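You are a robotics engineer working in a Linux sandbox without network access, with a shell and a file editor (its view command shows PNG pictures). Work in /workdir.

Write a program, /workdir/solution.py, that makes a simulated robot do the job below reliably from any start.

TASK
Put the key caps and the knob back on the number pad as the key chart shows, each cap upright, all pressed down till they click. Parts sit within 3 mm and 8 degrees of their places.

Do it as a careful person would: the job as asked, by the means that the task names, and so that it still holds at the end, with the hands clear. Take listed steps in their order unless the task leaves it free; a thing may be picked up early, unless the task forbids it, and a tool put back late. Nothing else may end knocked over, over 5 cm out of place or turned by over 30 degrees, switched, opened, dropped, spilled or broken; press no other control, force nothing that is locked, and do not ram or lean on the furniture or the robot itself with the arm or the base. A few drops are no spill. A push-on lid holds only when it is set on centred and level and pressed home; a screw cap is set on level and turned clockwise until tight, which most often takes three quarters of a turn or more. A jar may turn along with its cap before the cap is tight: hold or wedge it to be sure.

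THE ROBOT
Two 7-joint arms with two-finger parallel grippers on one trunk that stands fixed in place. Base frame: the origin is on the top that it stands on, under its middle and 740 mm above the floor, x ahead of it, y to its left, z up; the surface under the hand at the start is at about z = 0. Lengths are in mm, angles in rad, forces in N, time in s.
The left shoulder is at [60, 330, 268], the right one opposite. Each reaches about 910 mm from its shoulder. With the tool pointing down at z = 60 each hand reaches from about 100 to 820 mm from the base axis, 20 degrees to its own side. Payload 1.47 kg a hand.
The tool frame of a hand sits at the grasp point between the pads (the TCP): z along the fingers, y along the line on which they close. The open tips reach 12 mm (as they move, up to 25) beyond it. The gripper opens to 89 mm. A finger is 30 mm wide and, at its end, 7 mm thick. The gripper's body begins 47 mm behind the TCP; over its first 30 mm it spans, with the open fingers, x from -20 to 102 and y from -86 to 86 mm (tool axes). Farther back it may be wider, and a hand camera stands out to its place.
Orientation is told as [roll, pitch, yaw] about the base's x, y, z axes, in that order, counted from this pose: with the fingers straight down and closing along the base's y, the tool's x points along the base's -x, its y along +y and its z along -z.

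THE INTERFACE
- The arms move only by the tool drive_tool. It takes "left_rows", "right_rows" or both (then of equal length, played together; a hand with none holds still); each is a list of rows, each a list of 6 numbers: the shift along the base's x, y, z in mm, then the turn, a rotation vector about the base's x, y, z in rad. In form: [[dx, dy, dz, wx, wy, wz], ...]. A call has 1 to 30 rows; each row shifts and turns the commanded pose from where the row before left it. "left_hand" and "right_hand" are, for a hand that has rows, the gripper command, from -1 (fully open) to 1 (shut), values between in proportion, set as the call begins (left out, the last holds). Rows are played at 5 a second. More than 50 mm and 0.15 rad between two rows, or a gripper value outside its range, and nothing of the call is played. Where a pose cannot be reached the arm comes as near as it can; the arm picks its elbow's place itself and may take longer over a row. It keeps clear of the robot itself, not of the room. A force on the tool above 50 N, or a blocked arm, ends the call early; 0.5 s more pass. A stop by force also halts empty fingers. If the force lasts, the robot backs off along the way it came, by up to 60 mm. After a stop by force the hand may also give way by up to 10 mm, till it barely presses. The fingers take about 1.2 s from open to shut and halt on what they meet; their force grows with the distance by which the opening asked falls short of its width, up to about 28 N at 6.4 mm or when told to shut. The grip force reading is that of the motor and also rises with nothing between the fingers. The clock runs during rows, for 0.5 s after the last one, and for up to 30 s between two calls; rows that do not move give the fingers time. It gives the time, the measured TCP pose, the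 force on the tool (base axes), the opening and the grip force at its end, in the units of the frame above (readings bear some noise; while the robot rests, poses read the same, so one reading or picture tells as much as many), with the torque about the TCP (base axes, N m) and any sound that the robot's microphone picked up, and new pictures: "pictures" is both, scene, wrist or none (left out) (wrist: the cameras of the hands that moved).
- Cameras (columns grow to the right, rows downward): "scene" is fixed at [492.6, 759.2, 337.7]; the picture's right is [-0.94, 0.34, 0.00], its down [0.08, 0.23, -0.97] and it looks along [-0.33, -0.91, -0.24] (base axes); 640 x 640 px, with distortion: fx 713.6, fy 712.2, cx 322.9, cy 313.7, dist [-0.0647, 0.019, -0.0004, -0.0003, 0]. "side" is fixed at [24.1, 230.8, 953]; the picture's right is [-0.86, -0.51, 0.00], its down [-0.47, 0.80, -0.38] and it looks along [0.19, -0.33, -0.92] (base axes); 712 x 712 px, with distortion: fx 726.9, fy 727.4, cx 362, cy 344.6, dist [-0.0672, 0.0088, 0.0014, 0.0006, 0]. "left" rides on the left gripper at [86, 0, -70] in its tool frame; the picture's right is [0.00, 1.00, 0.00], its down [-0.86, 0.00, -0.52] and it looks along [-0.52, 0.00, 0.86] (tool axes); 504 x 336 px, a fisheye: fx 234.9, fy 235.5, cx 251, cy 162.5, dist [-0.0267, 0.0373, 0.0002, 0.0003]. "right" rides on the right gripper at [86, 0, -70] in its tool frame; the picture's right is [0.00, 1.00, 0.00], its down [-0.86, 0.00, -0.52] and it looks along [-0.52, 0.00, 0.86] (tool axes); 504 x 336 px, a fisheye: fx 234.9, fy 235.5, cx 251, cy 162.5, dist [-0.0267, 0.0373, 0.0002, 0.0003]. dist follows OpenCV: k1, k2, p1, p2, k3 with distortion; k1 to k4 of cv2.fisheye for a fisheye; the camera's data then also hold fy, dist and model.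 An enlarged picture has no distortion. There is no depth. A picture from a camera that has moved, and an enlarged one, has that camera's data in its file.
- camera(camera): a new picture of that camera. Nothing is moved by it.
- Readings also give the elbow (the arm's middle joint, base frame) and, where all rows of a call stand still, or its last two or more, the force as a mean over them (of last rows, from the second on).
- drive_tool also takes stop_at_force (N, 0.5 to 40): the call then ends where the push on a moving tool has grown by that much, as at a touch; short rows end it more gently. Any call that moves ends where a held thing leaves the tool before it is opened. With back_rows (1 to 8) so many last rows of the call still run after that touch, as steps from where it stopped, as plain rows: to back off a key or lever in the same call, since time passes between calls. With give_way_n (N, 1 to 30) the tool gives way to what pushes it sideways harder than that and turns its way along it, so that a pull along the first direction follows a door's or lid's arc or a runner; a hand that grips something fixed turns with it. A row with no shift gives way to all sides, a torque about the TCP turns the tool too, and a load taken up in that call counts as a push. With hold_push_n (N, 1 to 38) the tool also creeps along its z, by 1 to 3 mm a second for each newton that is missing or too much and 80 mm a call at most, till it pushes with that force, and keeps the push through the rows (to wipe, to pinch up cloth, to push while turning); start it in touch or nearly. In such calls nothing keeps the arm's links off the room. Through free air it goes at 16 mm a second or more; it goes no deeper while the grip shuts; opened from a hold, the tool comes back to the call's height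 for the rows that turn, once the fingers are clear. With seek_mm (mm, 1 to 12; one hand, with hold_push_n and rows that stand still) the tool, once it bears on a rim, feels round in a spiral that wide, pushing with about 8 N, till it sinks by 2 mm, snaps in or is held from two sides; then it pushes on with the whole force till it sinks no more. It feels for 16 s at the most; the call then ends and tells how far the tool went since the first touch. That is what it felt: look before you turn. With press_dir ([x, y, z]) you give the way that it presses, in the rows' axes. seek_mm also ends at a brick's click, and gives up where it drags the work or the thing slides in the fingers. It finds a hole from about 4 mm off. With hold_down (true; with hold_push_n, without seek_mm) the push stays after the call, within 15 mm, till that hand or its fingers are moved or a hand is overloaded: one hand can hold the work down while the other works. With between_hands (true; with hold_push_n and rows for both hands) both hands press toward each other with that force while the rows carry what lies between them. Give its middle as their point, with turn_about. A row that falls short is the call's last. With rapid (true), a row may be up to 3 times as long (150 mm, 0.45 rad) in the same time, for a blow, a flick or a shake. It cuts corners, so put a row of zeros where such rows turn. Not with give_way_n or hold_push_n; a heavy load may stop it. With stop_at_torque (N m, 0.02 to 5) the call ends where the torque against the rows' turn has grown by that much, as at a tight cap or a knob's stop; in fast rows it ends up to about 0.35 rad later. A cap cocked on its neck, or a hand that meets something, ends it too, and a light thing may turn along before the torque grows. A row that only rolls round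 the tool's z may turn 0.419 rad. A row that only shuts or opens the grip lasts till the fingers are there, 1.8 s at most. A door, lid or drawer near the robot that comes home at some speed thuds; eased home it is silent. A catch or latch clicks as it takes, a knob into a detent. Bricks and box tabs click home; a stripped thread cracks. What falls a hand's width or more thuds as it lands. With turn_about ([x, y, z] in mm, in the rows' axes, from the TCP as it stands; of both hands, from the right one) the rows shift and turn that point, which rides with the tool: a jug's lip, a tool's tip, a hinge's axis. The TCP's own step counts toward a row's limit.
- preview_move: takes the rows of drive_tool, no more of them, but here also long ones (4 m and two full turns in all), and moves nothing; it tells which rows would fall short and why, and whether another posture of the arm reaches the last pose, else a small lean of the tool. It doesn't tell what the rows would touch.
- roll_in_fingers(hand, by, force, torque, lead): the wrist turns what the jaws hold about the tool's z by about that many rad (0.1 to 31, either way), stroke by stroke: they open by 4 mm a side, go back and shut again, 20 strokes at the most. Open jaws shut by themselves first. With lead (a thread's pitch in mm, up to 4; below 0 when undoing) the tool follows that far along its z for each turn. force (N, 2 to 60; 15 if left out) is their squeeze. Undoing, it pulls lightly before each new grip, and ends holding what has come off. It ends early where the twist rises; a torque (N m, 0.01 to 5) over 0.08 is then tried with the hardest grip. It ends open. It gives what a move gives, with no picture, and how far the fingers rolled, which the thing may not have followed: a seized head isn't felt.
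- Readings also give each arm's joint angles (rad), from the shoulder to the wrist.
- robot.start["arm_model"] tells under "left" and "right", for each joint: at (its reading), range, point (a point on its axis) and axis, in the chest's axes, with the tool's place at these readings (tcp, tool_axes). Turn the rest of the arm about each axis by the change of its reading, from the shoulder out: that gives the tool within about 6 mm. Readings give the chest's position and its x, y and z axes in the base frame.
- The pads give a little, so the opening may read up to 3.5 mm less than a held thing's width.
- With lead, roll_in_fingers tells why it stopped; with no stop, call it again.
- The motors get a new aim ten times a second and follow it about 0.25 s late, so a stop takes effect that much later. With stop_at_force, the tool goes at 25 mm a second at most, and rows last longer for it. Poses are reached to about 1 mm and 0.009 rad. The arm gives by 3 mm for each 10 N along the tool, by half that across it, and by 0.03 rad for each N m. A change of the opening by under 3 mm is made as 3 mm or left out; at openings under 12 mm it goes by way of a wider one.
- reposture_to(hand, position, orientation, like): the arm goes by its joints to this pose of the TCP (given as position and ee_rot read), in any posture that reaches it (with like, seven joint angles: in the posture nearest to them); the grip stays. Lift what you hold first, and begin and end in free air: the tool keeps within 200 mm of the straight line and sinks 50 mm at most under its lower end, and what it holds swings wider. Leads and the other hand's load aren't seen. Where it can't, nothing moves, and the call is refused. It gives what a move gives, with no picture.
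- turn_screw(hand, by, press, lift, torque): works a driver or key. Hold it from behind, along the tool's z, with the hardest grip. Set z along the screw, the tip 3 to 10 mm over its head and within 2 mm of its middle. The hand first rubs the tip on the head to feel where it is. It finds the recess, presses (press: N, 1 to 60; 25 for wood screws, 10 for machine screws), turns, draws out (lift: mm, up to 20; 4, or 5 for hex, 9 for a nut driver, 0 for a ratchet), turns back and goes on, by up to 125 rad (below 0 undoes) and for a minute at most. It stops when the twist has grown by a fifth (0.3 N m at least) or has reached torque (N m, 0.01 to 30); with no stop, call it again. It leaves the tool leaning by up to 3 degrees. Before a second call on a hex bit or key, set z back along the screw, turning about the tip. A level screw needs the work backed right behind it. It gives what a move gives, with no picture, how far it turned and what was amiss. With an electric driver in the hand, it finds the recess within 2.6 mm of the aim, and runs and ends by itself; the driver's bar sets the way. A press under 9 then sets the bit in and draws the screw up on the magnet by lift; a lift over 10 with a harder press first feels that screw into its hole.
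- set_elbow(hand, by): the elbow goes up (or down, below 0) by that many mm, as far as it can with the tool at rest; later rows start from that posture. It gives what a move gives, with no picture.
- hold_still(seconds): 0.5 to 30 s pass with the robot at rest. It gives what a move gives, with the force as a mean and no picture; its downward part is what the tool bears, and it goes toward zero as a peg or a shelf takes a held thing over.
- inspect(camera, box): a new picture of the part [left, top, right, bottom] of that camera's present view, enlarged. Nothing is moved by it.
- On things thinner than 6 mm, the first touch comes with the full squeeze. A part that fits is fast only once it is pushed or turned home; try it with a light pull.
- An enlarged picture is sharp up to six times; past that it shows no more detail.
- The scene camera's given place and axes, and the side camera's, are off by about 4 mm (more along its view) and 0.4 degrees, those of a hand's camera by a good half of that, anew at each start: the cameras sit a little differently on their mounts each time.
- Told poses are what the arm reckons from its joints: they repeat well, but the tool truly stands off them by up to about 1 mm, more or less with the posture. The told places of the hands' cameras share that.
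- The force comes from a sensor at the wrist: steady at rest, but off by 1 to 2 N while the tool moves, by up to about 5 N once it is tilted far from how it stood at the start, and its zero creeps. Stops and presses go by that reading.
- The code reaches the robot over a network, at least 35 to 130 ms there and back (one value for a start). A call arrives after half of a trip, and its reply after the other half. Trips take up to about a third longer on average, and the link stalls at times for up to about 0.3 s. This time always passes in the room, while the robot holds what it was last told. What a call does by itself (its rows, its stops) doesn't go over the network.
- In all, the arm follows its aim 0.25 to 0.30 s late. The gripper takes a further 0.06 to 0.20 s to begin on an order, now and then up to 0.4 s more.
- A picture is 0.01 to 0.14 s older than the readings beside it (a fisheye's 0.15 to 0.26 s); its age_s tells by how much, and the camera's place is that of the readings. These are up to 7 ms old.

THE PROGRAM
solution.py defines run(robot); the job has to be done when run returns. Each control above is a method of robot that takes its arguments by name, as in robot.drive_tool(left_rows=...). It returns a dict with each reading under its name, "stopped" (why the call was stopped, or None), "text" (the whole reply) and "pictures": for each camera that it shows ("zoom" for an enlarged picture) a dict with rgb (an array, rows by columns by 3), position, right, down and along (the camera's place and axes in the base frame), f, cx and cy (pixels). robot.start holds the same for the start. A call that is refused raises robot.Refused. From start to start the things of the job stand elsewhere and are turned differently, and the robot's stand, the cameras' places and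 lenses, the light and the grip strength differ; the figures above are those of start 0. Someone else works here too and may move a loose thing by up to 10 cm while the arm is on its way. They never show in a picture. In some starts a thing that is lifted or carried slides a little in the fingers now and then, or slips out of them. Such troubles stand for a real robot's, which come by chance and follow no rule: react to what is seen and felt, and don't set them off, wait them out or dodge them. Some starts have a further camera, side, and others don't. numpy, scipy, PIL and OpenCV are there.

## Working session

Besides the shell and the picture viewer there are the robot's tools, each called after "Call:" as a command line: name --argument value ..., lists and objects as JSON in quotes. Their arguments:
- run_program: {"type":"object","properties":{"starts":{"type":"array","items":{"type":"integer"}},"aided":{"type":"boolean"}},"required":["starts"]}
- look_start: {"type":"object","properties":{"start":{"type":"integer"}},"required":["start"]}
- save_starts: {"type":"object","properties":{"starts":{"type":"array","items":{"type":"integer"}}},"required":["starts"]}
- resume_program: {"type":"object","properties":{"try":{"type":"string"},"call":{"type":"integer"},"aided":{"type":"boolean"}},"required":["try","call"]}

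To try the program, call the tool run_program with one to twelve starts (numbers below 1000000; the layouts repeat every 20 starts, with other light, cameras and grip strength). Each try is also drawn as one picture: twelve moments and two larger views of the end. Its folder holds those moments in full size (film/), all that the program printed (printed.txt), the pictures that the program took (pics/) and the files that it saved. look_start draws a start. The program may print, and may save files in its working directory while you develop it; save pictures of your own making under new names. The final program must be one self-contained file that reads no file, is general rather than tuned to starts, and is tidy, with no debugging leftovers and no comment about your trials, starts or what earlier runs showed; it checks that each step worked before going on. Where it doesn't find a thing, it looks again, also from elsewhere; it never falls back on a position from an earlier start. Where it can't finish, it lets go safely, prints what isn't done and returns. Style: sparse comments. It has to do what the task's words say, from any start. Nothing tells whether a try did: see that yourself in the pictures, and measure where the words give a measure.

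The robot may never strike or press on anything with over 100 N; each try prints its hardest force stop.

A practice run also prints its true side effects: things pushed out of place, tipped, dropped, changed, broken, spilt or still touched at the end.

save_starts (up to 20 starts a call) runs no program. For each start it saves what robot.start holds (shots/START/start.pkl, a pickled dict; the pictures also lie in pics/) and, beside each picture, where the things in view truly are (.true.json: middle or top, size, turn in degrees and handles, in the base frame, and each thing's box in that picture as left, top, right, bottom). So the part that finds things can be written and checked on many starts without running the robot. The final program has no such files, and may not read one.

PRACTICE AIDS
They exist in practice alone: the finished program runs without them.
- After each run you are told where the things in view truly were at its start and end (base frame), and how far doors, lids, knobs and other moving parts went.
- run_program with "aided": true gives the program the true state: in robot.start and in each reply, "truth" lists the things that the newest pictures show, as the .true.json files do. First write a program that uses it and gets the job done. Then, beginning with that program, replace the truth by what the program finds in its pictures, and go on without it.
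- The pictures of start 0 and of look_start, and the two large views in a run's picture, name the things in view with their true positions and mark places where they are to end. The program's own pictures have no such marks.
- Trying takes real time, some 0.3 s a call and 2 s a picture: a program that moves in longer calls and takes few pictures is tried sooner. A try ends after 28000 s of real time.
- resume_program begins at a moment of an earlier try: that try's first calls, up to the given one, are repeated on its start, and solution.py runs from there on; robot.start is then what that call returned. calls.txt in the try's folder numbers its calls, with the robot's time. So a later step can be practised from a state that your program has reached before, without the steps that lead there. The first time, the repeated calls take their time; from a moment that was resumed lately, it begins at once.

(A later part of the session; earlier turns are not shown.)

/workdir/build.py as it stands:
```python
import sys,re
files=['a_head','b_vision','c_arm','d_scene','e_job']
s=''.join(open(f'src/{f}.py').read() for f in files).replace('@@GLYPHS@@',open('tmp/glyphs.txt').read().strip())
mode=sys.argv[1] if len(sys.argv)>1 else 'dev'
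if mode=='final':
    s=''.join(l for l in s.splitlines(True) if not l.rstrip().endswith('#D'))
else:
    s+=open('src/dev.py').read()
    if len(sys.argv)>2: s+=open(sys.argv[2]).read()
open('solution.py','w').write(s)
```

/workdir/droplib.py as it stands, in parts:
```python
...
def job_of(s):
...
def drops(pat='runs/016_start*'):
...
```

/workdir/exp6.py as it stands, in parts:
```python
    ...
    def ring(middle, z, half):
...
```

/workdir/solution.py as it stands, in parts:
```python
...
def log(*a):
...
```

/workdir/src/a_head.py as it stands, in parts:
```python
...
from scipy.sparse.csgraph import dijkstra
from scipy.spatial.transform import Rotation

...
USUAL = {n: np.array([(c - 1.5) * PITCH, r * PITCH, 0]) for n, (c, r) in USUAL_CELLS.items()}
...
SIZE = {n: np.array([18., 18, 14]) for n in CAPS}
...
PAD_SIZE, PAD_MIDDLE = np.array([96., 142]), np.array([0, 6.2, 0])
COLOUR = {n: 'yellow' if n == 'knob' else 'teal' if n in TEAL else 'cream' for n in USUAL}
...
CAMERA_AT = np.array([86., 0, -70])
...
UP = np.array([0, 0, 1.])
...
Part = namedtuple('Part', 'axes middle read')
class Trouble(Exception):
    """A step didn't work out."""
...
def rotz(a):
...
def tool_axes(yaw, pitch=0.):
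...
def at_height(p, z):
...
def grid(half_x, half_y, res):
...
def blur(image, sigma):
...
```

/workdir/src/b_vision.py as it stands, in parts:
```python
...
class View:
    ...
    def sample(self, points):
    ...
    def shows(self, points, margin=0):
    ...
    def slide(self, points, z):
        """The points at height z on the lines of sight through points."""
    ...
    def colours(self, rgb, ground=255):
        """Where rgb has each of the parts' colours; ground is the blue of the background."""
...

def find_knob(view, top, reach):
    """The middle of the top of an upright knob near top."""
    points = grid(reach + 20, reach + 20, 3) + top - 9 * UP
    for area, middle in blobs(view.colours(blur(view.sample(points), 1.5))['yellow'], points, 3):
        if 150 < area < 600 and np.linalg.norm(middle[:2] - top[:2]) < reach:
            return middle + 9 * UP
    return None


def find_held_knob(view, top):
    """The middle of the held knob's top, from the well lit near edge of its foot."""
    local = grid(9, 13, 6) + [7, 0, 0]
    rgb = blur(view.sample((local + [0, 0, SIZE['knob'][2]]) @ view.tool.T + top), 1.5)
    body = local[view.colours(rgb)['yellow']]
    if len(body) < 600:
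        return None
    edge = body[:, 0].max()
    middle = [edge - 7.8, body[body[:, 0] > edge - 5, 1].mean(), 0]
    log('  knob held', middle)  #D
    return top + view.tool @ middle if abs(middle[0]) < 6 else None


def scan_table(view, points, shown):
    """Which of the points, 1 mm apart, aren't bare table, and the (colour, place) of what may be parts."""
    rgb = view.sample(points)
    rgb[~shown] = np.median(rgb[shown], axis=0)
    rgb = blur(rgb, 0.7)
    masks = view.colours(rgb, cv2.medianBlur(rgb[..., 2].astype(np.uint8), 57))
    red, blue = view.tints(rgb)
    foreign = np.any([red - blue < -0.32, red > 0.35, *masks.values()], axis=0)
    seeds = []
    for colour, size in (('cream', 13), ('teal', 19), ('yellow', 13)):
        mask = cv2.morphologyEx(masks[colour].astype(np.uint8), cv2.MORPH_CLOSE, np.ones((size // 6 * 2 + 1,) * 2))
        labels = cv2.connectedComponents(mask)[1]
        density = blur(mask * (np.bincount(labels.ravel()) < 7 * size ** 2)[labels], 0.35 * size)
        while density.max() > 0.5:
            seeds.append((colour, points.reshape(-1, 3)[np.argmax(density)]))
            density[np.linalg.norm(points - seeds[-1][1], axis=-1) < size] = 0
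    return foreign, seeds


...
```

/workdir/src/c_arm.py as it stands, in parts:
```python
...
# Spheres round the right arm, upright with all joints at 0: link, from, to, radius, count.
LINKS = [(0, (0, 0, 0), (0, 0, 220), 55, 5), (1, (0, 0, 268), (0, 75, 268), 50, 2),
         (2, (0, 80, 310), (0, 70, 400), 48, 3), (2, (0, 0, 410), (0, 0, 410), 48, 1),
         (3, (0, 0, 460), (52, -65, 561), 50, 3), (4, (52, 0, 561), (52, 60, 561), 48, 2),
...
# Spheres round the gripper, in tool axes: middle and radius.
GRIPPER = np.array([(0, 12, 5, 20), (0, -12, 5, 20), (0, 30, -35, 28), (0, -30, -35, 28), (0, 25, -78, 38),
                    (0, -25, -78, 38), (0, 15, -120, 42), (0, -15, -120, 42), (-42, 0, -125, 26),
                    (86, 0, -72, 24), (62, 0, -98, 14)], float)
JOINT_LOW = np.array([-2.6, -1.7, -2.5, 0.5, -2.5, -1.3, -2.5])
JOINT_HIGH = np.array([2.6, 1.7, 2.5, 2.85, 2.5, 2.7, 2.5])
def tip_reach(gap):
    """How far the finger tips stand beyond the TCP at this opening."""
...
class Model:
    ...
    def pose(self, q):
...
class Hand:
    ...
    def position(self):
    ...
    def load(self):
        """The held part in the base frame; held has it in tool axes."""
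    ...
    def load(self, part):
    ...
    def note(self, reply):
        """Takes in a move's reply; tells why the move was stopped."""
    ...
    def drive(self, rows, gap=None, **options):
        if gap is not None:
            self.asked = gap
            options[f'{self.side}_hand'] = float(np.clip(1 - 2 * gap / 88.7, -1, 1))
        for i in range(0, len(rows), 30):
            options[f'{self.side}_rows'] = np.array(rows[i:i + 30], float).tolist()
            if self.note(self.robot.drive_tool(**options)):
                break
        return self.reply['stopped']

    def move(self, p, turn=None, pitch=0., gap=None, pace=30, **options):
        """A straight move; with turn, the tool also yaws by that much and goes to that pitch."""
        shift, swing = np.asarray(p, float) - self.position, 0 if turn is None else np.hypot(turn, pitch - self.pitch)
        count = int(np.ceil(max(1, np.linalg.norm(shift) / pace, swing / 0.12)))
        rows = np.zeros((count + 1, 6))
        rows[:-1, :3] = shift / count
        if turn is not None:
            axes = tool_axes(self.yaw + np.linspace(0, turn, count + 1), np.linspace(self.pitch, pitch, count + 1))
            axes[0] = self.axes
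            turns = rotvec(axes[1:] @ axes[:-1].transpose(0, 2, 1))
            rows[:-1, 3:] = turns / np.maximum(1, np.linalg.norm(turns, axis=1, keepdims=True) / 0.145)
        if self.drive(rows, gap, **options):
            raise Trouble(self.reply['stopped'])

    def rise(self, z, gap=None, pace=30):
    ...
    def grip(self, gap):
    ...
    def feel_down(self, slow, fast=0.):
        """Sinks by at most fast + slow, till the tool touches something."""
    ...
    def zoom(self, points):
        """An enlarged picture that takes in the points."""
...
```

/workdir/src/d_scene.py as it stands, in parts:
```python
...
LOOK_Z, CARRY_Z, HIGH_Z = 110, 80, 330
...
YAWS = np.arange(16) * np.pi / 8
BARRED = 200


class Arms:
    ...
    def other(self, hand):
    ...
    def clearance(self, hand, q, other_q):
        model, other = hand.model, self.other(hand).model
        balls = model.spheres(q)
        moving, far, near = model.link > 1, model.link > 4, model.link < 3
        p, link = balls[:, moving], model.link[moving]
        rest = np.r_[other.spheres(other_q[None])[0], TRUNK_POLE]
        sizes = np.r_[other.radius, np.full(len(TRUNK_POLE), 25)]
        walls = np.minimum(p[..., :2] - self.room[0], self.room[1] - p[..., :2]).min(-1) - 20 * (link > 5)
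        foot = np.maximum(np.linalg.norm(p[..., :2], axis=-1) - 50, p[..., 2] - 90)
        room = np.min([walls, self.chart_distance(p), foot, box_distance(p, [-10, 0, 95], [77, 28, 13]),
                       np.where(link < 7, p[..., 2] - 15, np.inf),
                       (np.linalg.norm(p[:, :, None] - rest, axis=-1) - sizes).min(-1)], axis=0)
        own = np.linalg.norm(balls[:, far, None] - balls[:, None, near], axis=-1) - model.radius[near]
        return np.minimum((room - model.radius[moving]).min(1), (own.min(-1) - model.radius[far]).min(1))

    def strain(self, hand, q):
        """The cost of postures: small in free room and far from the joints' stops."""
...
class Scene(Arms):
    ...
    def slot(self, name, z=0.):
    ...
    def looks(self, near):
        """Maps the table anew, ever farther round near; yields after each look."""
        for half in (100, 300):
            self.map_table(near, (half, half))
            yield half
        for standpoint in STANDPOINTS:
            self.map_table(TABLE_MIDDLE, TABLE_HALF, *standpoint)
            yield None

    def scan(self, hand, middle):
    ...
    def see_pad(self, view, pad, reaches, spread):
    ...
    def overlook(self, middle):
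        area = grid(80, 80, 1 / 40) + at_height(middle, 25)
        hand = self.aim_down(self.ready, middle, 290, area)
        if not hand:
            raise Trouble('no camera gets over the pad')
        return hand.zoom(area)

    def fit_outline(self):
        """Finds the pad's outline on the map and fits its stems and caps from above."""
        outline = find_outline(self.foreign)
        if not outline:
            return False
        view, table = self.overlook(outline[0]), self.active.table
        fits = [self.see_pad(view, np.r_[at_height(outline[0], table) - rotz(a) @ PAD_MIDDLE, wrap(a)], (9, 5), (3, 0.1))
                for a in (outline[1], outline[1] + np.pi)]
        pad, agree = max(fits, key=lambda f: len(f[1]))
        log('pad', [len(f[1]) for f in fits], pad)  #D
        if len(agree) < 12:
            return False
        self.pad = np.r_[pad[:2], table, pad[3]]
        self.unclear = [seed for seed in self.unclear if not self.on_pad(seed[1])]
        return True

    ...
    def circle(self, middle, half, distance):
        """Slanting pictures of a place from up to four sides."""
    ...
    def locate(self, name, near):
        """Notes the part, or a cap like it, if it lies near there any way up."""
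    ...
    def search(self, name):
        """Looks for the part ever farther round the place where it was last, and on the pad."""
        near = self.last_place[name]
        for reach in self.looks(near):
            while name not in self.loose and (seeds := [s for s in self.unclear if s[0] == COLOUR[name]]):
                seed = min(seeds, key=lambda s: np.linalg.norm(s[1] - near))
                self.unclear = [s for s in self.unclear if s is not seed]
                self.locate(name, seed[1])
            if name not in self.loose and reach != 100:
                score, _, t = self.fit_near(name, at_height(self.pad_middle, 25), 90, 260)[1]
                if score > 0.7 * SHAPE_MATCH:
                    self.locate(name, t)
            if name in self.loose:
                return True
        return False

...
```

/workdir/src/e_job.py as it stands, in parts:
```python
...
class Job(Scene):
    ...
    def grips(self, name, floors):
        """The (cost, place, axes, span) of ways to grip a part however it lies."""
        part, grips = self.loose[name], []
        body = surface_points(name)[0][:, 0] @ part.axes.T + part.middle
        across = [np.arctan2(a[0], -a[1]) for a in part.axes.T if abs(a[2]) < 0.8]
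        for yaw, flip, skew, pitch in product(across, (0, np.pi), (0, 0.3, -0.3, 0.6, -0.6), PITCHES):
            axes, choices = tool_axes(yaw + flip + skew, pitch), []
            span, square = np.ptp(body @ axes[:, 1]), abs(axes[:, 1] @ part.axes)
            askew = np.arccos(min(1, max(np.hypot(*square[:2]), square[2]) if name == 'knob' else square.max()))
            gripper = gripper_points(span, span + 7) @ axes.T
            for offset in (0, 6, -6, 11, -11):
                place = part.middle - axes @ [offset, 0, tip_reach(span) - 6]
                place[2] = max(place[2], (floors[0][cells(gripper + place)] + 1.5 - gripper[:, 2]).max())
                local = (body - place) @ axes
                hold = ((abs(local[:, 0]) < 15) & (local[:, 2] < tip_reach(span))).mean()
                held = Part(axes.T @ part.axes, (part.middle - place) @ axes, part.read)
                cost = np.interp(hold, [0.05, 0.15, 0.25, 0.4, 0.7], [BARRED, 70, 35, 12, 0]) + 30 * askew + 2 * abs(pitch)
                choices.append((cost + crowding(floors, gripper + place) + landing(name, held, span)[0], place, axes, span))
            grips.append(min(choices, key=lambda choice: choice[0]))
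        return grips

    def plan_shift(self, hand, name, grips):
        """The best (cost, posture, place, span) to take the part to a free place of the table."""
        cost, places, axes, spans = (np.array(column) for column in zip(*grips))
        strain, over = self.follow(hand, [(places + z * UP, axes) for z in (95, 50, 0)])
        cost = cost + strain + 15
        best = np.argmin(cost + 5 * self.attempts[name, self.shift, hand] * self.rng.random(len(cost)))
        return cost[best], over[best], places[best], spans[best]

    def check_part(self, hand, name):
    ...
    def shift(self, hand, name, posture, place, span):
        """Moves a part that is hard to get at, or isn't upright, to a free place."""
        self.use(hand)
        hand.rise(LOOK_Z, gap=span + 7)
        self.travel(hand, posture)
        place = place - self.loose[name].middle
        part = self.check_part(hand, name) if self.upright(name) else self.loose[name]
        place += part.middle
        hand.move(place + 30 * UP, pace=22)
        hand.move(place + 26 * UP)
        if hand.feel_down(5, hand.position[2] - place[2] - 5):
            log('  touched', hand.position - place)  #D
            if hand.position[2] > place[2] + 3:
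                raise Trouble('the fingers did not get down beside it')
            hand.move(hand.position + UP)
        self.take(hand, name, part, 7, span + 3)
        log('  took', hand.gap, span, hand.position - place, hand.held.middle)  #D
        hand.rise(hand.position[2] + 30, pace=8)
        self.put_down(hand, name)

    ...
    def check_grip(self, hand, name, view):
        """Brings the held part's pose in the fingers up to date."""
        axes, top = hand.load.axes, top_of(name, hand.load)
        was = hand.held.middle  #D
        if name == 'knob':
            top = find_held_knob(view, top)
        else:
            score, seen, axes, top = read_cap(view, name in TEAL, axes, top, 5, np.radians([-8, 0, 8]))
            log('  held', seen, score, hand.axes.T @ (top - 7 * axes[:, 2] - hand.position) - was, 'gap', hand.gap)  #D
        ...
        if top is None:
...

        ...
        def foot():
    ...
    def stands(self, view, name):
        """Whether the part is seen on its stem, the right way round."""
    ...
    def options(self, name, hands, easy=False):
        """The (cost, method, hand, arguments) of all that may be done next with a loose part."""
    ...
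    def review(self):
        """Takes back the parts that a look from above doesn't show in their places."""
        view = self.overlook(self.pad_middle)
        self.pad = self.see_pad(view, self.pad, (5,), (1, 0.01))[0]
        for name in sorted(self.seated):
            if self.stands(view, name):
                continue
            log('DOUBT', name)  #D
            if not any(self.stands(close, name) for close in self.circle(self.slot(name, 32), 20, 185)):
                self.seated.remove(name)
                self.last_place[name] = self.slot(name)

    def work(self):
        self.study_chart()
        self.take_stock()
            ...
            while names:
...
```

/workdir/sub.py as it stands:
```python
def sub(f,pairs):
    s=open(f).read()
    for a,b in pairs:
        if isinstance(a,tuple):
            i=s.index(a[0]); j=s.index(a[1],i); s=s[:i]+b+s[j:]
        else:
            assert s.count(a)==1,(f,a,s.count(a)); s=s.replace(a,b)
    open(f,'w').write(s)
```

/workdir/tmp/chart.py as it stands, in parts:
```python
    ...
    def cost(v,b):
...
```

```bash
cd /workdir && cat > tmp/e1.py <<'EOF'
from sub import sub
sub('src/a_head.py', [("from scipy.spatial.transform", "from scipy.spatial.distance import cdist\nfrom scipy.spatial.transform")])
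sub('src/b_vision.py', [(("def find_knob(", "def find_held_knob("), '''def find_knob(view, top, reach):
    """The middle of an upright knob's top near top, mostly from its side, since the top may glare."""
    points, local = grid(reach + 28, reach + 28, 3) + top, grid(28, 28, 3)
    yellow = view.colours(blur(view.sample(points), 1.5))['yellow']
    rings = top - np.linspace(0, SIZE['knob'][2], 9)[:, None] * UP
    outside = [np.linalg.norm(view.slide(local + top, ring[2]) - ring, axis=-1) - SIZE['knob'][0] / 2 for ring in rings]
    body, rim = (np.min(outside, 0) < 0) * (0.3 + (outside[0] > 0)), abs(np.min(outside, 0) - 2) < 2
    scores = cv2.matchTemplate(np.float32(yellow), np.float32(body / body.sum() - rim / rim.sum()), cv2.TM_CCORR)
    seen = grid(reach, reach, 3).reshape(-1, 3)[np.argmax(scores)]
    log('  knob', scores.max(), seen)  #D
    return top + seen if scores.max() > 0.5 and abs(seen).max() < reach else None


''')])
sub('src/c_arm.py', [
 ("LINKS = [(0, (0, 0, 0), (0, 0, 220), 55, 5), (1, (0, 0, 268), (0, 75, 268), 50, 2),\n",
  "LINKS = [(0, (0, 0, 20), (0, 0, 80), 60, 3), (0, (0, 0, 120), (0, 0, 220), 52, 4),\n         (1, (0, 0, 268), (0, 75, 268), 50, 2),\n"),
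 (("GRIPPER = np", "JOINT_LOW ="), '''GRIPPER = np.array([(x, side * y, z, r) for side in (1, -1) for x, y, z, r in (
    (8, 22, 15, 7), (-8, 22, 15, 7), (0, 33, -9, 16), (0, 53, -47, 16), (0, 22, -77, 34), (0, 14, -124, 40))]
    + [(-42, 0, -122, 22), (87, 0, -76, 22), (62, 0, -98, 14)], float)
'''),
 ("""        if self.drive(rows, gap, **options):
            raise Trouble(self.reply['stopped'])
""", """        if self.drive(rows, gap, **options) or np.linalg.norm(self.position - p) > 6:
            raise Trouble(self.reply['stopped'] or 'the arm fell short')
""")])
sub('src/d_scene.py', [
 ("BARRED = 200\n", "BARRED = 200\nGUARD = 12  # the robot won't bring its own links close together\n"),
 ("sizes = np.r_[other.radius, ", "sizes = np.r_[other.radius + GUARD, "),
 ("(np.linalg.norm(p[:, :, None] - rest, axis=-1) - sizes).min(-1)], axis=0)", "(cdist(p.reshape(-1, 3), rest) - sizes).min(-1).reshape(foot.shape)], axis=0)"),
 ("- model.radius[near]\n", "- model.radius[near] - GUARD\n"),
])
sub('src/e_job.py', [
 ("axes, choices = tool_axes(yaw + flip + skew, pitch), []", "axes = tool_axes(yaw + flip + skew, pitch)"),
 ("choices.append((cost + crowding", "grips.append((cost + crowding"),
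 ("""            grips.append(min(choices, key=lambda choice: choice[0]))
        return grips
""", """        return sorted(grips, key=lambda grip: grip[0])[:600]
"""),
 ("""        cost = cost + strain + 15
        best = np.argmin(cost + 5 * self.attempts[name, self.shift, hand] * self.rng.random(len(cost)))
        return cost[best], over[best], places[best], spans[best]
""", """        attempts = self.attempts[name, self.shift, hand]
        best = np.argmin(cost + strain + attempts * (strain / 2 + 10 * self.rng.random(len(cost))))
        return cost[best] + strain[best] + 15, over[best], places[best], spans[best]
"""),
 ("""        if hand.feel_down(5, hand.position[2] - place[2] - 5):
            log('  touched', hand.position - place)  #D
            if hand.position[2] > place[2] + 3:
                raise Trouble('the fingers did not get down beside it')
            hand.move(hand.position + UP)
""", """        touched = hand.feel_down(5, hand.position[2] - place[2] - 5)
        if touched: log('  touched', hand.position - place)  #D
        if hand.position[2] > place[2] + 3:
            raise Trouble('the fingers did not get down beside it')
        if touched:
            hand.move(hand.position + UP)
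""")])
EOF
python3 - < tmp/e1.py; python3 build.py; cat > tmp/t14.py <<'EOF'
from droplib import *
import solution
solution.log=lambda *a: L.append(a)
T={30:((343,-151),(277,-82)),31:((395,-136),(333,-100)),35:((393,-80),(382,7)),36:((379,-24),(323,-52)),38:((339,-295),(382,-127)),39:((410,-90),(376,12)),21:((487,-78),(347,46)),23:((443,-158),(403,-34))}
for s,(a,b) in T.items():
    job,_=job_of(s)
    fs=sorted(glob.glob(f'runs/018_start{s}/pics/*_zoom.png'),key=lambda f:int(os.path.basename(f).split('_')[0]))
    out=[]
    for f in fs[-40:] if s!=31 else fs:
        v=load(f)
        for kind,t in (('T',np.r_[a,18.]),('P',np.r_[b,36.5]),('H',None)):
            if kind=='H':
                tcp=v.eye-v.tool@CAMERA_AT
                if abs(tcp[2]-80)>2 or np.linalg.norm(tcp[:2]-b)>5: continue
                t=tcp+v.tool@[0,0,tip_reach(16)-4.5]
            if not v.shows(t,60) or np.linalg.norm(v.eye-t)>300: continue
            v.wood=np.array([0.33,-0.31]); 
            L=[]; r=find_knob(v,t,6)
            if L[0][1]>0.15:
                e=(L[0][2]@v.tool)[:2]
                o=find_held_knob(v,t) if kind=='H' else None
                out.append(f"{kind}{L[0][1]:.2f}({e[0]:.1f},{e[1]:.1f})"+(f' old{((o-t)@v.tool)[:2].round(1)}' if o is not None else ''))
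    print(s,*out)
EOF
python3 - < tmp/t14.py
```

```text
30 T0.96(-1.2,2.8) T0.97(-1.5,2.4) T0.97(-1.7,-1.0) T0.97(-1.0,0.0) T0.98(-1.0,0.2) H0.86(-2.0,0.8) old[-2.3  1.1] P0.94(-4.3,0.6) P0.90(-2.5,-1.4) P0.90(-2.3,-1.3)
31 T0.97(2.6,1.1) T0.96(0.8,1.1) T0.95(1.2,-0.5) T0.90(2.3,0.3) T0.94(3.3,-0.2) P0.48(-6.1,0.5) H0.71(0.1,-0.7) old[ 0.5 -0.5] P0.76(1.4,-0.5) P0.92(3.9,0.1) P0.94(0.0,-0.3) P0.92(2.0,-4.7) P0.62(2.7,-0.7) P0.96(1.7,1.0) P0.97(1.1,1.7) P0.93(0.9,0.4) P0.87(2.3,-0.7) P0.96(0.9,0.5) H0.43(6.3,-1.8) P0.97(0.9,0.5) H0.43(6.3,-1.8) P0.92(3.2,0.3) P0.92(3.5,0.3) P0.89(1.6,0.3) P0.92(3.2,-0.3) P0.90(1.3,0.3) P0.90(1.3,0.3) P0.90(1.3,0.7) P0.91(2.9,1.0) P0.91(3.2,0.7) P0.91(3.5,0.3)
35 T0.97(0.9,1.4) T0.97(0.8,-0.7) T0.97(2.0,0.3) T0.97(1.8,1.8) T0.96(0.5,-0.9) P0.39(-5.9,1.1) H0.81(1.3,-0.3) old[ 1.7 -0.3] P0.84(1.0,1.5) P0.92(3.0,0.2) P0.93(3.2,-0.1)
36 T0.97(-1.2,-0.2) T0.97(-0.5,0.6) T0.97(-1.3,-1.3) T0.97(-1.0,0.7) T0.98(-0.8,0.6) H0.89(-1.6,0.5) old[-2.  0.] P0.96(-2.3,0.8) P0.91(-1.1,0.8) P0.91(-1.1,0.8)
38 P0.87(1.9,-3.1) P0.91(-0.3,-1.3) P0.91(-0.7,-3.7) P0.65(1.0,-2.0) P0.93(0.9,-2.2) P0.93(-0.2,0.4) P0.93(-0.7,-1.7) P0.93(-1.0,-2.0) P0.76(-1.0,-1.3) H0.25(6.3,-0.3) P0.77(-1.0,-1.3) H0.27(6.4,-0.6) P0.88(0.9,-3.2) P0.87(1.2,-3.1)
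39 T0.97(1.6,0.4) T0.97(2.3,1.2) T0.97(0.7,-1.0) T0.94(0.7,-0.1) T0.95(1.0,0.4) P0.22(-6.0,0.1) H0.73(0.0,0.0) old[0.5 0.2] P0.77(-0.0,-0.3) P0.93(2.6,-2.0) P0.94(0.7,-0.3) P0.95(0.7,-1.0) P0.94(1.7,-2.7) P0.63(2.7,-0.7) P0.96(1.5,-0.1) P0.96(1.1,2.8) P0.96(1.0,-2.0) P0.94(1.0,1.0) P0.77(0.0,0.0) P0.77(0.0,0.0) P0.91(2.8,-1.0) P0.91(3.2,-1.1)
21 T0.89(-1.5,-0.6) T0.89(-1.7,-4.0) T0.90(-0.9,-2.2) T0.67(-2.7,1.0) T0.91(-2.1,0.5) P0.40(-5.7,1.8) H0.59(1.6,-0.4) old[ 2.4 -0.3] P0.69(-0.5,0.8) P0.82(-2.4,0.8) P0.83(-2.4,0.8)
23 T0.95(-3.3,1.7) T0.95(-1.4,0.9) T0.95(-2.3,2.0) T0.81(-2.7,1.7) T0.94(-1.2,4.2) H0.90(-0.7,1.5) old[-1.  2.] P0.93(-2.4,1.5) P0.88(-0.9,1.1) P0.88(-1.2,1.3)
```

```bash
cd /workdir && cat > tmp/e2.py <<'EOF'
from sub import sub
sub('src/b_vision.py', [(("def find_held_knob(", "def scan_table("), ''), ("scores.max() > 0.5 and abs(seen)", "scores.max() > 0.45 and abs(seen)")])
sub('src/e_job.py', [("top = find_held_knob(view, top)", "top = find_knob(view, top, 6)")])
EOF
python3 - < tmp/e2.py; python3 build.py; cat > tmp/t15.py <<'EOF'
from droplib import *
import time
job,things=job_of(11)
for t in things.values():
    c=np.array(t['centre']); yaw=np.radians(t['yaw'])
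    if t['name']=='number pad': job.pad=np.r_[at_height(c,0)-rotz(yaw)@PAD_MIDDLE,yaw]
base=job.hands[1].model.base
for p,yaw in (((143,-275),-1.25),((143,-275),0.3),((143,-275),-0.5),((178.8,-313),-1.25),((160,-330),-1.5),((100,-235),0)):
    job.loose={'0':Part(rotz(yaw),np.r_[p,7.],True)}
    for att in (0,2):
        job.attempts=Counter({('0',job.shift,h):att for h in job.hands})
        t0=time.time(); plans=job.options('0',job.hands); dt=time.time()-t0
        print(p,yaw,att,round(dt,1))
        for cost,m,h,how in plans:
            pp,ax=h.model.pose(how[0][None]); 
            print('   ',m.__name__,h.side,round(cost),how[0],how[1:], 'r',np.linalg.norm((pp[0]-base)[:2]).round(),'pitch',np.arcsin(ax[0,2,0]).round(2))
EOF
python3 - < tmp/t15.py; python3 - < tmp/t8.py
```

```text
(143, -275) -1.25 0 2.7
    shift left 37 [1.34 0.55 0.   1.6  0.3  0.98 1.49] [array([ 152.79, -271.75,   28.67]), np.float64(37.19999999999999)] r 109.0 pitch -0.25
    shift right 132 [ 0.86 -0.89 -0.45  2.97 -0.21  1.45  0.39] [array([ 155.64, -270.8 ,   29.83]), np.float64(37.19999999999999)] r 112.0 pitch -0.45
(143, -275) -1.25 2 2.4
    shift left 47 [1.34 0.55 0.   1.6  0.3  0.98 1.49] [array([ 152.79, -271.75,   28.67]), np.float64(37.19999999999999)] r 109.0 pitch -0.25
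    shift right 154 [ 1.02 -0.85 -0.45  2.95 -0.26  1.45  0.26] [array([ 157.4 , -264.7 ,   29.57]), np.float64(40.26247332818201)] r 117.0 pitch -0.45
(143, -275) 0.3 0 1.8
    shift left 50 [1.34 0.56 0.   1.6  0.3  0.99 1.47] [array([ 153.04, -271.89,   29.43]), np.float64(18.0)] r 110.0 pitch -0.25
    shift right 142 [ 0.43 -0.79  0.    2.97  0.06  1.42  0.11] [array([ 160.36, -269.63,   30.53]), np.float64(18.0)] r 117.0 pitch -0.45
(143, -275) 0.3 2 1.8
    shift left 70 [1.29 0.48 0.   1.77 0.59 0.83 1.5 ] [array([ 154.22, -267.33,   30.38]), np.float64(27.594000704868165)] r 113.0 pitch -0.45
    shift right 152 [ 0.43 -0.79  0.    2.97  0.06  1.42  0.11] [array([ 160.36, -269.63,   30.53]), np.float64(18.0)] r 117.0 pitch -0.45
(143, -275) -0.5 0 2.1
    shift left 40 [1.38 0.43 0.   1.84 0.25 0.69 2.28] [array([ 147.95, -265.94,   28.67]), np.float64(37.20000000000002)] r 109.0 pitch -0.25
    shift right 138 [ 1.27 -0.91 -0.45  2.98 -0.36  1.51  0.1 ] [array([ 149.39, -263.31,   29.83]), np.float64(37.20000000000002)] r 111.0 pitch -0.45
(143, -275) -0.5 2 2.0
    shift left 50 [1.38 0.43 0.   1.84 0.25 0.69 2.28] [array([ 147.95, -265.94,   28.67]), np.float64(37.20000000000002)] r 109.0 pitch -0.25
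    shift right 156 [ 1.11 -0.85 -0.45  2.96 -0.29  1.46  0.21] [array([ 155.7 , -262.67,   29.57]), np.float64(40.262473328181954)] r 117.0 pitch -0.45
(178.8, -313) -1.25 0 2.1
    shift left 24 [1.3  0.72 0.   1.33 0.28 1.1  1.49] [array([ 183.08, -311.58,   28.67]), np.float64(37.200000000000045)] r 124.0 pitch -0.25
    shift right 101 [ 0.66 -0.76 -0.45  2.91 -0.28  1.41  0.18] [array([ 191.44, -308.8 ,   29.83]), np.float64(37.19999999999999)] r 133.0 pitch -0.45
(178.8, -313) -1.25 2 1.9
    shift left 39 [ 1.07  0.9   0.    1.23  0.99  1.41 -2.14] [array([ 190.27, -309.19,   27.2 ]), np.float64(37.19999999999999)] r 132.0 pitch 1.0
    shift right 113 [ 0.65 -0.79 -0.45  2.93 -0.28  1.43  0.19] [array([ 186.32, -310.5 ,   29.83]), np.float64(37.19999999999999)] r 128.0 pitch -0.45
(160, -330) -1.5 0 1.4
    shift left 35 [1.25 0.92 0.   1.   0.45 1.36 1.2 ] [array([ 173.29, -329.06,   29.83]), np.float64(37.200000000000045)] r 113.0 pitch -0.45
    shift right 125 [ 0.46 -0.87 -0.45  2.96 -0.27  1.47  0.25] [array([ 173.29, -329.06,   29.83]), np.float64(37.200000000000045)] r 113.0 pitch -0.45
(160, -330) -1.5 2 2.1
    shift left 45 [1.26 0.91 0.   1.02 0.45 1.35 1.2 ] [array([ 167.9 , -329.44,   29.83]), np.float64(37.200000000000045)] r 108.0 pitch -0.45
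    shift right 143 [ 0.73 -1.17 -0.9   2.94 -0.53  1.63  0.76] [array([ 172.85, -333.  ,   29.57]), np.float64(40.26247332818207)] r 113.0 pitch -0.45
(100, -235) 0 0 1.5
    shift left 43 [1.49 0.24 0.   2.22 0.55 0.31 2.27] [array([ 102.3 , -227.55,   29.57]), np.float64(40.26247332818204)] r 111.0 pitch -0.45
    shift right 111 [ 2.27 -1.19 -0.9   2.92 -0.62  1.72  0.51] [array([ 100.  , -221.68,   29.83]), np.float64(37.199999999999974)] r 115.0 pitch -0.45
(100, -235) 0 2 1.5
    shift left 53 [1.49 0.24 0.   2.22 0.55 0.31 2.27] [array([ 102.3 , -227.55,   29.57]), np.float64(40.26247332818204)] r 111.0 pitch -0.45
    shift right 136 [ 2.1  -1.12 -0.9   2.91 -0.57  1.64  0.61] [array([ 105.23, -218.09,   29.57]), np.float64(40.26247332818204)] r 121.0 pitch -0.45
0 wall -588.0 park [138.] 4@[76 69]:sl41,sr35 2@[109  12]:sl28,sr31 6.6
1 wall -490.0 park [40.] knob@[487 -78]:sl26,sr29 x@[350 332]:fl27,sl20,sr25 6.8
2 wall -588.0 park [138.]  2.1
3 wall -590.0 park [140.]  2.0
4 wall -592.0 park [142.]  2.0
5 wall -486.0 park [36.] 4@[ 49 204]:sl84,sr48 6@[146 227]:fr25,sl83,sr25 6.3
6 wall -588.0 park [138.]  1.8
7 wall -592.0 park [142.]  1.4
8 wall -586.0 park [136.]  1.2
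9 wall -592.0 park [142.]  1.2
10 wall -634.0 park [184.]  1.2
11 wall -636.0 park [186.] +@[ 432 -310]:fr21,sl23,sr20 2.7
12 wall -598.0 park [148.] 4@[ 61 124]:fl98,fr27,sl47,sr29 2.9
13 wall -642.0 park [191.]  1.3
14 wall -602.0 park [152.]  1.3
15 wall -538.0 park [88.]  1.3
16 wall -588.0 park [138.]  2.0
17 wall -586.0 park [136.]  1.3
18 wall -696.0 park [191.] -@[ 437 -260]:fl19,fr17,sl25,sr27 4@[114 -44]:fl16,fr45,sl23,sr38 4.8
19 wall -542.0 park [92.]  1.3
```

```bash
cd /workdir && cat > tmp/e3.py <<'EOF'
from sub import sub
sub('src/c_arm.py', [("""            if self.note(self.robot.drive_tool(**options)):
                break
""", """            try:
                if self.note(self.robot.drive_tool(**options)):
                    break
            except self.robot.Refused as refusal:
                raise Trouble(refusal) from refusal
""")])
sub('src/d_scene.py', [
 ("            yield None\n", "            yield np.inf\n"),
 ("""            while name not in self.loose and (seeds := [s for s in self.unclear if s[0] == COLOUR[name]]):
                seed = min(seeds, key=lambda s: np.linalg.norm(s[1] - near))
                self.unclear = [s for s in self.unclear if s is not seed]
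                self.locate(name, seed[1])
            if name not in self.loose and reach != 100:
""", """            for seed in sorted(self.unclear, key=lambda s: np.linalg.norm(s[1] - near)):
                if name not in self.loose and seed[0] == COLOUR[name] and np.linalg.norm(seed[1] - near) < 1.5 * reach:
                    self.unclear = [s for s in self.unclear if s is not seed]
                    self.locate(name, seed[1])
            if name not in self.loose and reach > 100:
"""),
 ("""        if not hand:
            raise Trouble('no camera gets over the pad')
        return hand.zoom(area)
""", """        return hand and hand.zoom(area)
"""),
 ("""        if not outline:
            return False
        view, table = self.overlook(outline[0]), self.active.table
""", """        view, table = outline and self.overlook(outline[0]), self.active.table
        if not view:
            return False
""")])
sub('src/e_job.py', [
 (("        view = self.overlook(self.pad_middle)\n", "    def work("), """        view = self.overlook(self.pad_middle)
        if view:
            self.pad = self.see_pad(view, self.pad, (5,), (1, 0.01))[0]
        for name in sorted(self.seated):
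            if view and self.stands(view, name):
                continue
            log('DOUBT', name)  #D
            if not any(self.stands(close, name) for close in self.circle(self.slot(name, 32), 20, 185)):
                self.seated.remove(name)
                self.last_place[name] = self.slot(name)

""")])
EOF
python3 - < tmp/e3.py; cat > exp7.py <<'EOF'


import os, traceback


class Dropper(Job):
    faked = False

    def carry(self, hand, name, quarters):
        chance = 0.08 if len(self.seated) < 11 else 0.55
        if self.dice.random() > chance / (1 + 2 * self.drops[name]):
            return super().carry(hand, name, quarters)
        self.drops[name] += 1
        hand.move(at_height(hand.position, CARRY_Z), pace=15)
        yaw = self.pad[3] + (int(quarters) + 1) * np.pi / 2
        end = at_height(self.slot(name), CARRY_Z)
        twist, share = hand.model.twist(hand.position, hand.yaw, end, yaw), self.dice.choice([0.3, 0.6, 0.75, 0.9, 1])
        step = (end - hand.position) * share
        hand.move(hand.position + step * 0.9, twist * share, pace=25)
        hand.held = None
        hand.drive(np.tile(np.r_[step / np.linalg.norm(step) * self.dice.choice([3, 10, 15]), 0, 0, 0], (3, 1)), hand.gap + 10)
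        log('FORCED DROP', name, share, len(self.seated))
        raise Trouble('forced drop')

    def fit(self, hand, name, *how):
        if not self.faked and len(self.seated) == self.fake_at:
            self.faked = True
            self.pad = self.pad + [-30, 40, 0, 0.1]
            log('FAKE PAD')
        super().fit(hand, name, *how)


def run(robot):
    job = Dropper(robot)
    job.dice, job.drops = np.random.default_rng(int(abs(robot.start['left_position'][0]) * 10 + robot.start['pictures']['left']['rgb'].sum()) % 100000), Counter()
    job.fake_at = job.dice.integers(40)
    try:
        job.work()
    except (Trouble, Fatal) as trouble:
        print('Stopped:', trouble, traceback.format_exc())
    print('Seated:', len(job.seated), 'not', [n for n in USUAL if n not in job.seated], 'drops', sum(job.drops.values()))
EOF
python3 build.py dev exp7.py && python3 -c "import solution"
```

```text
(no output)
```

Call:
run_program --starts '[11,25,32,18,20,27]'

```text
start 11: the program ran to its end; ended at 1983 s after 1302 calls; force stops 0; side effects: none; picture: runs/022_start11/film.png
truly, at the start (base frame, mm): number pad middle [277.0, -80.0, 15.0], turned -81.0 degrees; volume knob middle [395.0, -136.0, 9.0], turned -142.0 degrees; key cap middle [436.0, -92.0, 7.0], turned -72.0 degrees; key cap middle [186.0, -168.0, 7.0], turned -88.0 degrees; key cap middle [443.0, 108.0, 7.0], turned -171.0 degrees; key cap middle [231.0, 193.0, 7.0], turned -81.0 degrees; key cap middle [396.0, -179.0, 7.0], turned 175.0 degrees; key cap middle [251.0, -215.0, 7.0], turned -31.0 degrees; key cap middle [419.0, -13.0, 7.0], turned -177.0 degrees; key cap middle [351.0, 67.0, 7.0], turned -72.0 degrees; long key cap middle [432.0, -310.0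, 7.0], turned -96.0 degrees; key cap middle [222.0, 156.0, 7.0], turned -86.0 degrees; key cap middle [338.0, -229.0, 7.0], turned -8.0 degrees; key cap middle [331.0, 113.0, 7.0], turned -175.0 degrees; key cap middle [365.0, 17.0, 7.0], turned -76.0 degrees; key cap middle [296.0, 7.0, 7.0], turned 164.0 degrees
truly, at the end (base frame, mm): number pad middle [277.0, -79.0, 15.0], turned -81.0 degrees; volume knob middle [334.0, -99.0, 27.0], turned -80.0 degrees; key cap middle [325.0, -43.0, 25.0], turned -81.0 degrees; key cap middle [303.0, -46.0, 25.0], turned -81.0 degrees; key cap middle [307.0, -65.0, 25.0], turned -81.0 degrees; key cap middle [310.0, -84.0, 25.0], turned -82.0 degrees; key cap middle [313.0, -103.0, 25.0], turned -80.0 degrees; key cap middle [285.0, -49.0, 25.0], turned -82.0 degrees; key cap middle [288.0, -68.0, 25.0], turned -81.0 degrees; key cap middle [291.0, -87.0, 25.0], turned -81.0 degrees; long key cap middle [284.0, -107.0, 25.0], turned -80.0 degrees; key cap middle [266.0, -52.0, 25.0], turned -81.0 degrees; key cap middle [269.0, -71.0, 25.0], turned -80.0 degrees; key cap middle [272.0, -90.0, 25.0], turned -81.0 degrees; key cap middle [247.0, -55.0, 25.0], turned -83.0 degrees; key cap middle [250.0, -74.0, 25.0], turned -79.0 degrees
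Seated: 19 not [] drops 7

start 25: the program ran to its end; ended at 3312 s after 2031 calls; force stops 0; side effects: none; picture: runs/022_start25/film.png
truly, at the start (base frame, mm): number pad middle [274.0, 91.0, 15.0], turned -110.0 degrees; volume knob middle [387.0, -75.0, 9.0], turned -166.0 degrees; key cap middle [399.0, 56.0, 7.0], turned -128.0 degrees; key cap middle [160.0, 96.0, 7.0], turned -76.0 degrees; key cap middle [394.0, 215.0, 7.0], turned 109.0 degrees; key cap middle [293.0, 233.0, 7.0], turned -81.0 degrees; key cap middle [349.0, -74.0, 7.0], turned -152.0 degrees; key cap middle [163.0, -24.0, 7.0], turned -9.0 degrees; key cap middle [340.0, 247.0, 7.0], turned 170.0 degrees; key cap middle [255.0, 217.0, 7.0], turned -46.0 degrees; long key cap middle [365.0, -127.0, 7.0], turned -71.0 degrees; key cap middle [49.0, 204.0, 7.0], turned 95.0 degrees; key cap middle [233.0, -52.0, 7.0], turned -18.0 degrees; key cap middle [146.0, 227.0, 7.0], turned -18.0 degrees; key cap middle [318.0, 190.0, 7.0], turned 94.0 degrees; key cap middle [153.0, 168.0, 7.0], turned 71.0 degrees
truly, at the end (base frame, mm): number pad middle [274.0, 91.0, 15.0], turned -110.0 degrees; volume knob middle [315.0, 46.0, 27.0], turned -80.0 degrees; key cap middle [334.0, 100.0, 25.0], turned -110.0 degrees; key cap middle [313.0, 107.0, 25.0], turned -110.0 degrees; key cap middle [307.0, 89.0, 25.0], turned -110.0 degrees; key cap middle [300.0, 71.0, 25.0], turned -110.0 degrees; key cap middle [294.0, 53.0, 25.0], turned -110.0 degrees; key cap middle [295.0, 114.0, 25.0], turned -110.0 degrees; key cap middle [289.0, 96.0, 25.0], turned -108.0 degrees; key cap middle [282.0, 78.0, 25.0], turned -110.0 degrees; long key cap middle [267.0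, 63.0, 25.0], turned -110.0 degrees; key cap middle [277.0, 120.0, 25.0], turned -112.0 degrees; key cap middle [271.0, 102.0, 25.0], turned -110.0 degrees; key cap middle [265.0, 84.0, 25.0], turned -108.0 degrees; key cap middle [259.0, 126.0, 25.0], turned -110.0 degrees; key cap middle [253.0, 108.0, 25.0], turned -110.0 degrees
Seated: 19 not [] drops 10

start 32: the program ran to its end; ended at 2008 s after 1312 calls; force stops 0; side effects: none; picture: runs/022_start32/film.png
truly, at the start (base frame, mm): number pad middle [289.0, -24.0, 15.0], turned -98.0 degrees; volume knob middle [343.0, -125.0, 9.0], turned 108.0 degrees; key cap middle [292.0, -146.0, 7.0], turned -110.0 degrees; key cap middle [144.0, -70.0, 7.0], turned -64.0 degrees; key cap middle [340.0, 165.0, 7.0], turned -165.0 degrees; key cap middle [301.0, 146.0, 7.0], turned -113.0 degrees; key cap middle [273.0, -217.0, 7.0], turned 165.0 degrees; key cap middle [137.0, -118.0, 7.0], turned -30.0 degrees; key cap middle [294.0, 187.0, 7.0], turned 177.0 degrees; key cap middle [176.0, 59.0, 7.0], turned -87.0 degrees; long key cap middle [376.0, -235.0, 7.0], turned -86.0 degrees; key cap middle [61.0, 124.0, 7.0], turned -108.0 degrees; key cap middle [202.0, -175.0, 7.0], turned -7.0 degrees; key cap middle [288.0, 101.0, 7.0], turned -82.0 degrees; key cap middle [330.0, 71.0, 7.0], turned -39.0 degrees; key cap middle [124.0, 17.0, 7.0], turned 156.0 degrees
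truly, at the end (base frame, mm): number pad middle [288.0, -23.0, 15.0], turned -98.0 degrees; volume knob middle [338.0, -59.0, 27.0], turned 48.0 degrees; key cap middle [345.0, -2.0, 25.0], turned -98.0 degrees; key cap middle [323.0, 1.0, 25.0], turned -99.0 degrees; key cap middle [321.0, -18.0, 25.0], turned -97.0 degrees; key cap middle [318.0, -37.0, 25.0], turned -97.0 degrees; key cap middle [316.0, -56.0, 25.0], turned -99.0 degrees; key cap middle [305.0, 3.0, 25.0], turned -98.0 degrees; key cap middle [302.0, -16.0, 25.0], turned -102.0 degrees; key cap middle [299.0, -35.0, 25.0], turned -98.0 degrees; long key cap middle [287.0, -52.0, 25.0], turned -98.0 degrees; key cap middle [286.0, 6.0, 25.0], turned -97.0 degrees; key cap middle [283.0, -13.0, 25.0], turned -98.0 degrees; key cap middle [281.0, -32.0, 25.0], turned -98.0 degrees; key cap middle [267.0, 8.0, 25.0], turned -98.0 degrees; key cap middle [264.0, -10.0, 25.0], turned -99.0 degrees
Seated: 19 not [] drops 7

start 18: the program ran to its end; ended at 1197 s after 831 calls; force stops 0; side effects: none; picture: runs/022_start18/film.png
truly, at the start (base frame, mm): number pad middle [323.0, -114.0, 15.0], turned -74.0 degrees; volume knob middle [339.0, -295.0, 9.0], turned 73.0 degrees; key cap middle [425.0, -209.0, 7.0], turned -86.0 degrees; key cap middle [178.0, -168.0, 7.0], turned -77.0 degrees; key cap middle [353.0, 45.0, 7.0], turned 166.0 degrees; key cap middle [398.0, 35.0, 7.0], turned -130.0 degrees; key cap middle [437.0, -260.0, 7.0], turned 138.0 degrees; key cap middle [250.0, -317.0, 7.0], turned -16.0 degrees; key cap middle [355.0, -4.0, 7.0], turned -150.0 degrees; key cap middle [192.0, -23.0, 7.0], turned -47.0 degrees; long key cap middle [397.0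, -371.0, 7.0], turned -76.0 degrees; key cap middle [114.0, -44.0, 7.0], turned -136.0 degrees; key cap middle [394.0, -301.0, 7.0], turned -2.0 degrees; key cap middle [382.0, 96.0, 7.0], turned 127.0 degrees; key cap middle [436.0, -27.0, 7.0], turned 112.0 degrees; key cap middle [236.0, -14.0, 7.0], turned 163.0 degrees
truly, at the end (base frame, mm): number pad middle [323.0, -114.0, 15.0], turned -74.0 degrees; volume knob middle [383.0, -126.0, 27.0], turned 57.0 degrees; key cap middle [367.0, -71.0, 25.0], turned -74.0 degrees; key cap middle [345.0, -77.0, 25.0], turned -75.0 degrees; key cap middle [351.0, -96.0, 25.0], turned -74.0 degrees; key cap middle [356.0, -114.0, 25.0], turned -74.0 degrees; key cap middle [361.0, -132.0, 25.0], turned -73.0 degrees; key cap middle [327.0, -83.0, 25.0], turned -75.0 degrees; key cap middle [332.0, -101.0, 25.0], turned -75.0 degrees; key cap middle [338.0, -119.0, 25.0], turned -74.0 degrees; long key cap middle [334.0, -140.0, 25.0], turned -73.0 degrees; key cap middle [309.0, -88.0, 25.0], turned -74.0 degrees; key cap middle [314.0, -106.0, 25.0], turned -74.0 degrees; key cap middle [320.0, -125.0, 25.0], turned -74.0 degrees; key cap middle [291.0, -93.0, 25.0], turned -74.0 degrees; key cap middle [296.0, -112.0, 25.0], turned -73.0 degrees
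Seated: 19 not [] drops 3

start 20: the program ran to its end; ended at 1990 s after 1333 calls; force stops 0; side effects: none; picture: runs/022_start20/film.png
truly, at the start (base frame, mm): number pad middle [274.0, 2.0, 15.0], turned -90.0 degrees; volume knob middle [426.0, -72.0, 9.0], turned 124.0 degrees; key cap middle [373.0, -105.0, 7.0], turned -57.0 degrees; key cap middle [212.0, -107.0, 7.0], turned -91.0 degrees; key cap middle [313.0, 157.0, 7.0], turned 164.0 degrees; key cap middle [367.0, 191.0, 7.0], turned -114.0 degrees; key cap middle [358.0, -172.0, 7.0], turned -174.0 degrees; key cap middle [142.0, -123.0, 7.0], turned 11.0 degrees; key cap middle [275.0, 159.0, 7.0], turned 172.0 degrees; key cap middle [164.0, -8.0, 7.0], turned -62.0 degrees; long key cap middle [419.0, -154.0, 7.0], turned -93.0 degrees; key cap middle [76.0, 69.0, 7.0], turned 100.0 degrees; key cap middle [194.0, -188.0, 7.0], turned 11.0 degrees; key cap middle [241.0, 233.0, 7.0], turned -177.0 degrees; key cap middle [382.0, 22.0, 7.0], turned 172.0 degrees; key cap middle [109.0, 12.0, 7.0], turned -156.0 degrees
truly, at the end (base frame, mm): number pad middle [274.0, 2.0, 15.0], turned -90.0 degrees; volume knob middle [328.0, -26.0, 27.0], turned 40.0 degrees; key cap middle [328.0, 31.0, 25.0], turned -89.0 degrees; key cap middle [306.0, 31.0, 25.0], turned -90.0 degrees; key cap middle [306.0, 12.0, 25.0], turned -90.0 degrees; key cap middle [306.0, -7.0, 25.0], turned -90.0 degrees; key cap middle [306.0, -26.0, 25.0], turned -90.0 degrees; key cap middle [287.0, 31.0, 25.0], turned -88.0 degrees; key cap middle [287.0, 12.0, 25.0], turned -92.0 degrees; key cap middle [287.0, -7.0, 25.0], turned -89.0 degrees; long key cap middle [278.0, -26.0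, 25.0], turned -91.0 degrees; key cap middle [268.0, 31.0, 25.0], turned -88.0 degrees; key cap middle [268.0, 12.0, 25.0], turned -91.0 degrees; key cap middle [268.0, -7.0, 25.0], turned -90.0 degrees; key cap middle [249.0, 31.0, 25.0], turned -90.0 degrees; key cap middle [249.0, 12.0, 25.0], turned -88.0 degrees
Seated: 19 not [] drops 9

start 27: the program ran to its end; ended at 1546 s after 1031 calls; force stops 0; side effects: none; picture: runs/022_start27/film.png
truly, at the start (base frame, mm): number pad middle [344.0, -20.0, 15.0], turned -79.0 degrees; volume knob middle [436.0, -184.0, 9.0], turned -162.0 degrees; key cap middle [406.0, -113.0, 7.0], turned -98.0 degrees; key cap middle [236.0, -44.0, 7.0], turned -91.0 degrees; key cap middle [457.0, 152.0, 7.0], turned -80.0 degrees; key cap middle [367.0, 246.0, 7.0], turned -97.0 degrees; key cap middle [235.0, -130.0, 7.0], turned 1.0 degrees; key cap middle [140.0, -140.0, 7.0], turned -30.0 degrees; key cap middle [358.0, 140.0, 7.0], turned -177.0 degrees; key cap middle [205.0, 17.0, 7.0], turned -67.0 degrees; long key cap middle [461.0, -234.0, 7.0], turned -101.0 degrees; key cap middle [260.0, 255.0, 7.0], turned -89.0 degrees; key cap middle [194.0, -83.0, 7.0], turned 33.0 degrees; key cap middle [237.0, 210.0, 7.0], turned 131.0 degrees; key cap middle [385.0, 101.0, 7.0], turned -89.0 degrees; key cap middle [318.0, 111.0, 7.0], turned 137.0 degrees
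truly, at the end (base frame, mm): number pad middle [343.0, -19.0, 15.0], turned -79.0 degrees; volume knob middle [401.0, -38.0, 27.0], turned -174.0 degrees; key cap middle [391.0, 19.0, 25.0], turned -79.0 degrees; key cap middle [369.0, 15.0, 25.0], turned -79.0 degrees; key cap middle [373.0, -4.0, 25.0], turned -79.0 degrees; key cap middle [376.0, -23.0, 25.0], turned -79.0 degrees; key cap middle [380.0, -42.0, 25.0], turned -79.0 degrees; key cap middle [350.0, 11.0, 25.0], turned -79.0 degrees; key cap middle [354.0, -8.0, 25.0], turned -78.0 degrees; key cap middle [358.0, -26.0, 25.0], turned -79.0 degrees; long key cap middle [352.0, -47.0, 25.0], turned -80.0 degrees; key cap middle [332.0, 7.0, 25.0], turned -81.0 degrees; key cap middle [335.0, -11.0, 25.0], turned -79.0 degrees; key cap middle [339.0, -30.0, 25.0], turned -80.0 degrees; key cap middle [313.0, 4.0, 25.0], turned -80.0 degrees; key cap middle [317.0, -15.0, 25.0], turned -80.0 degrees
Seated: 19 not [] drops 7
```

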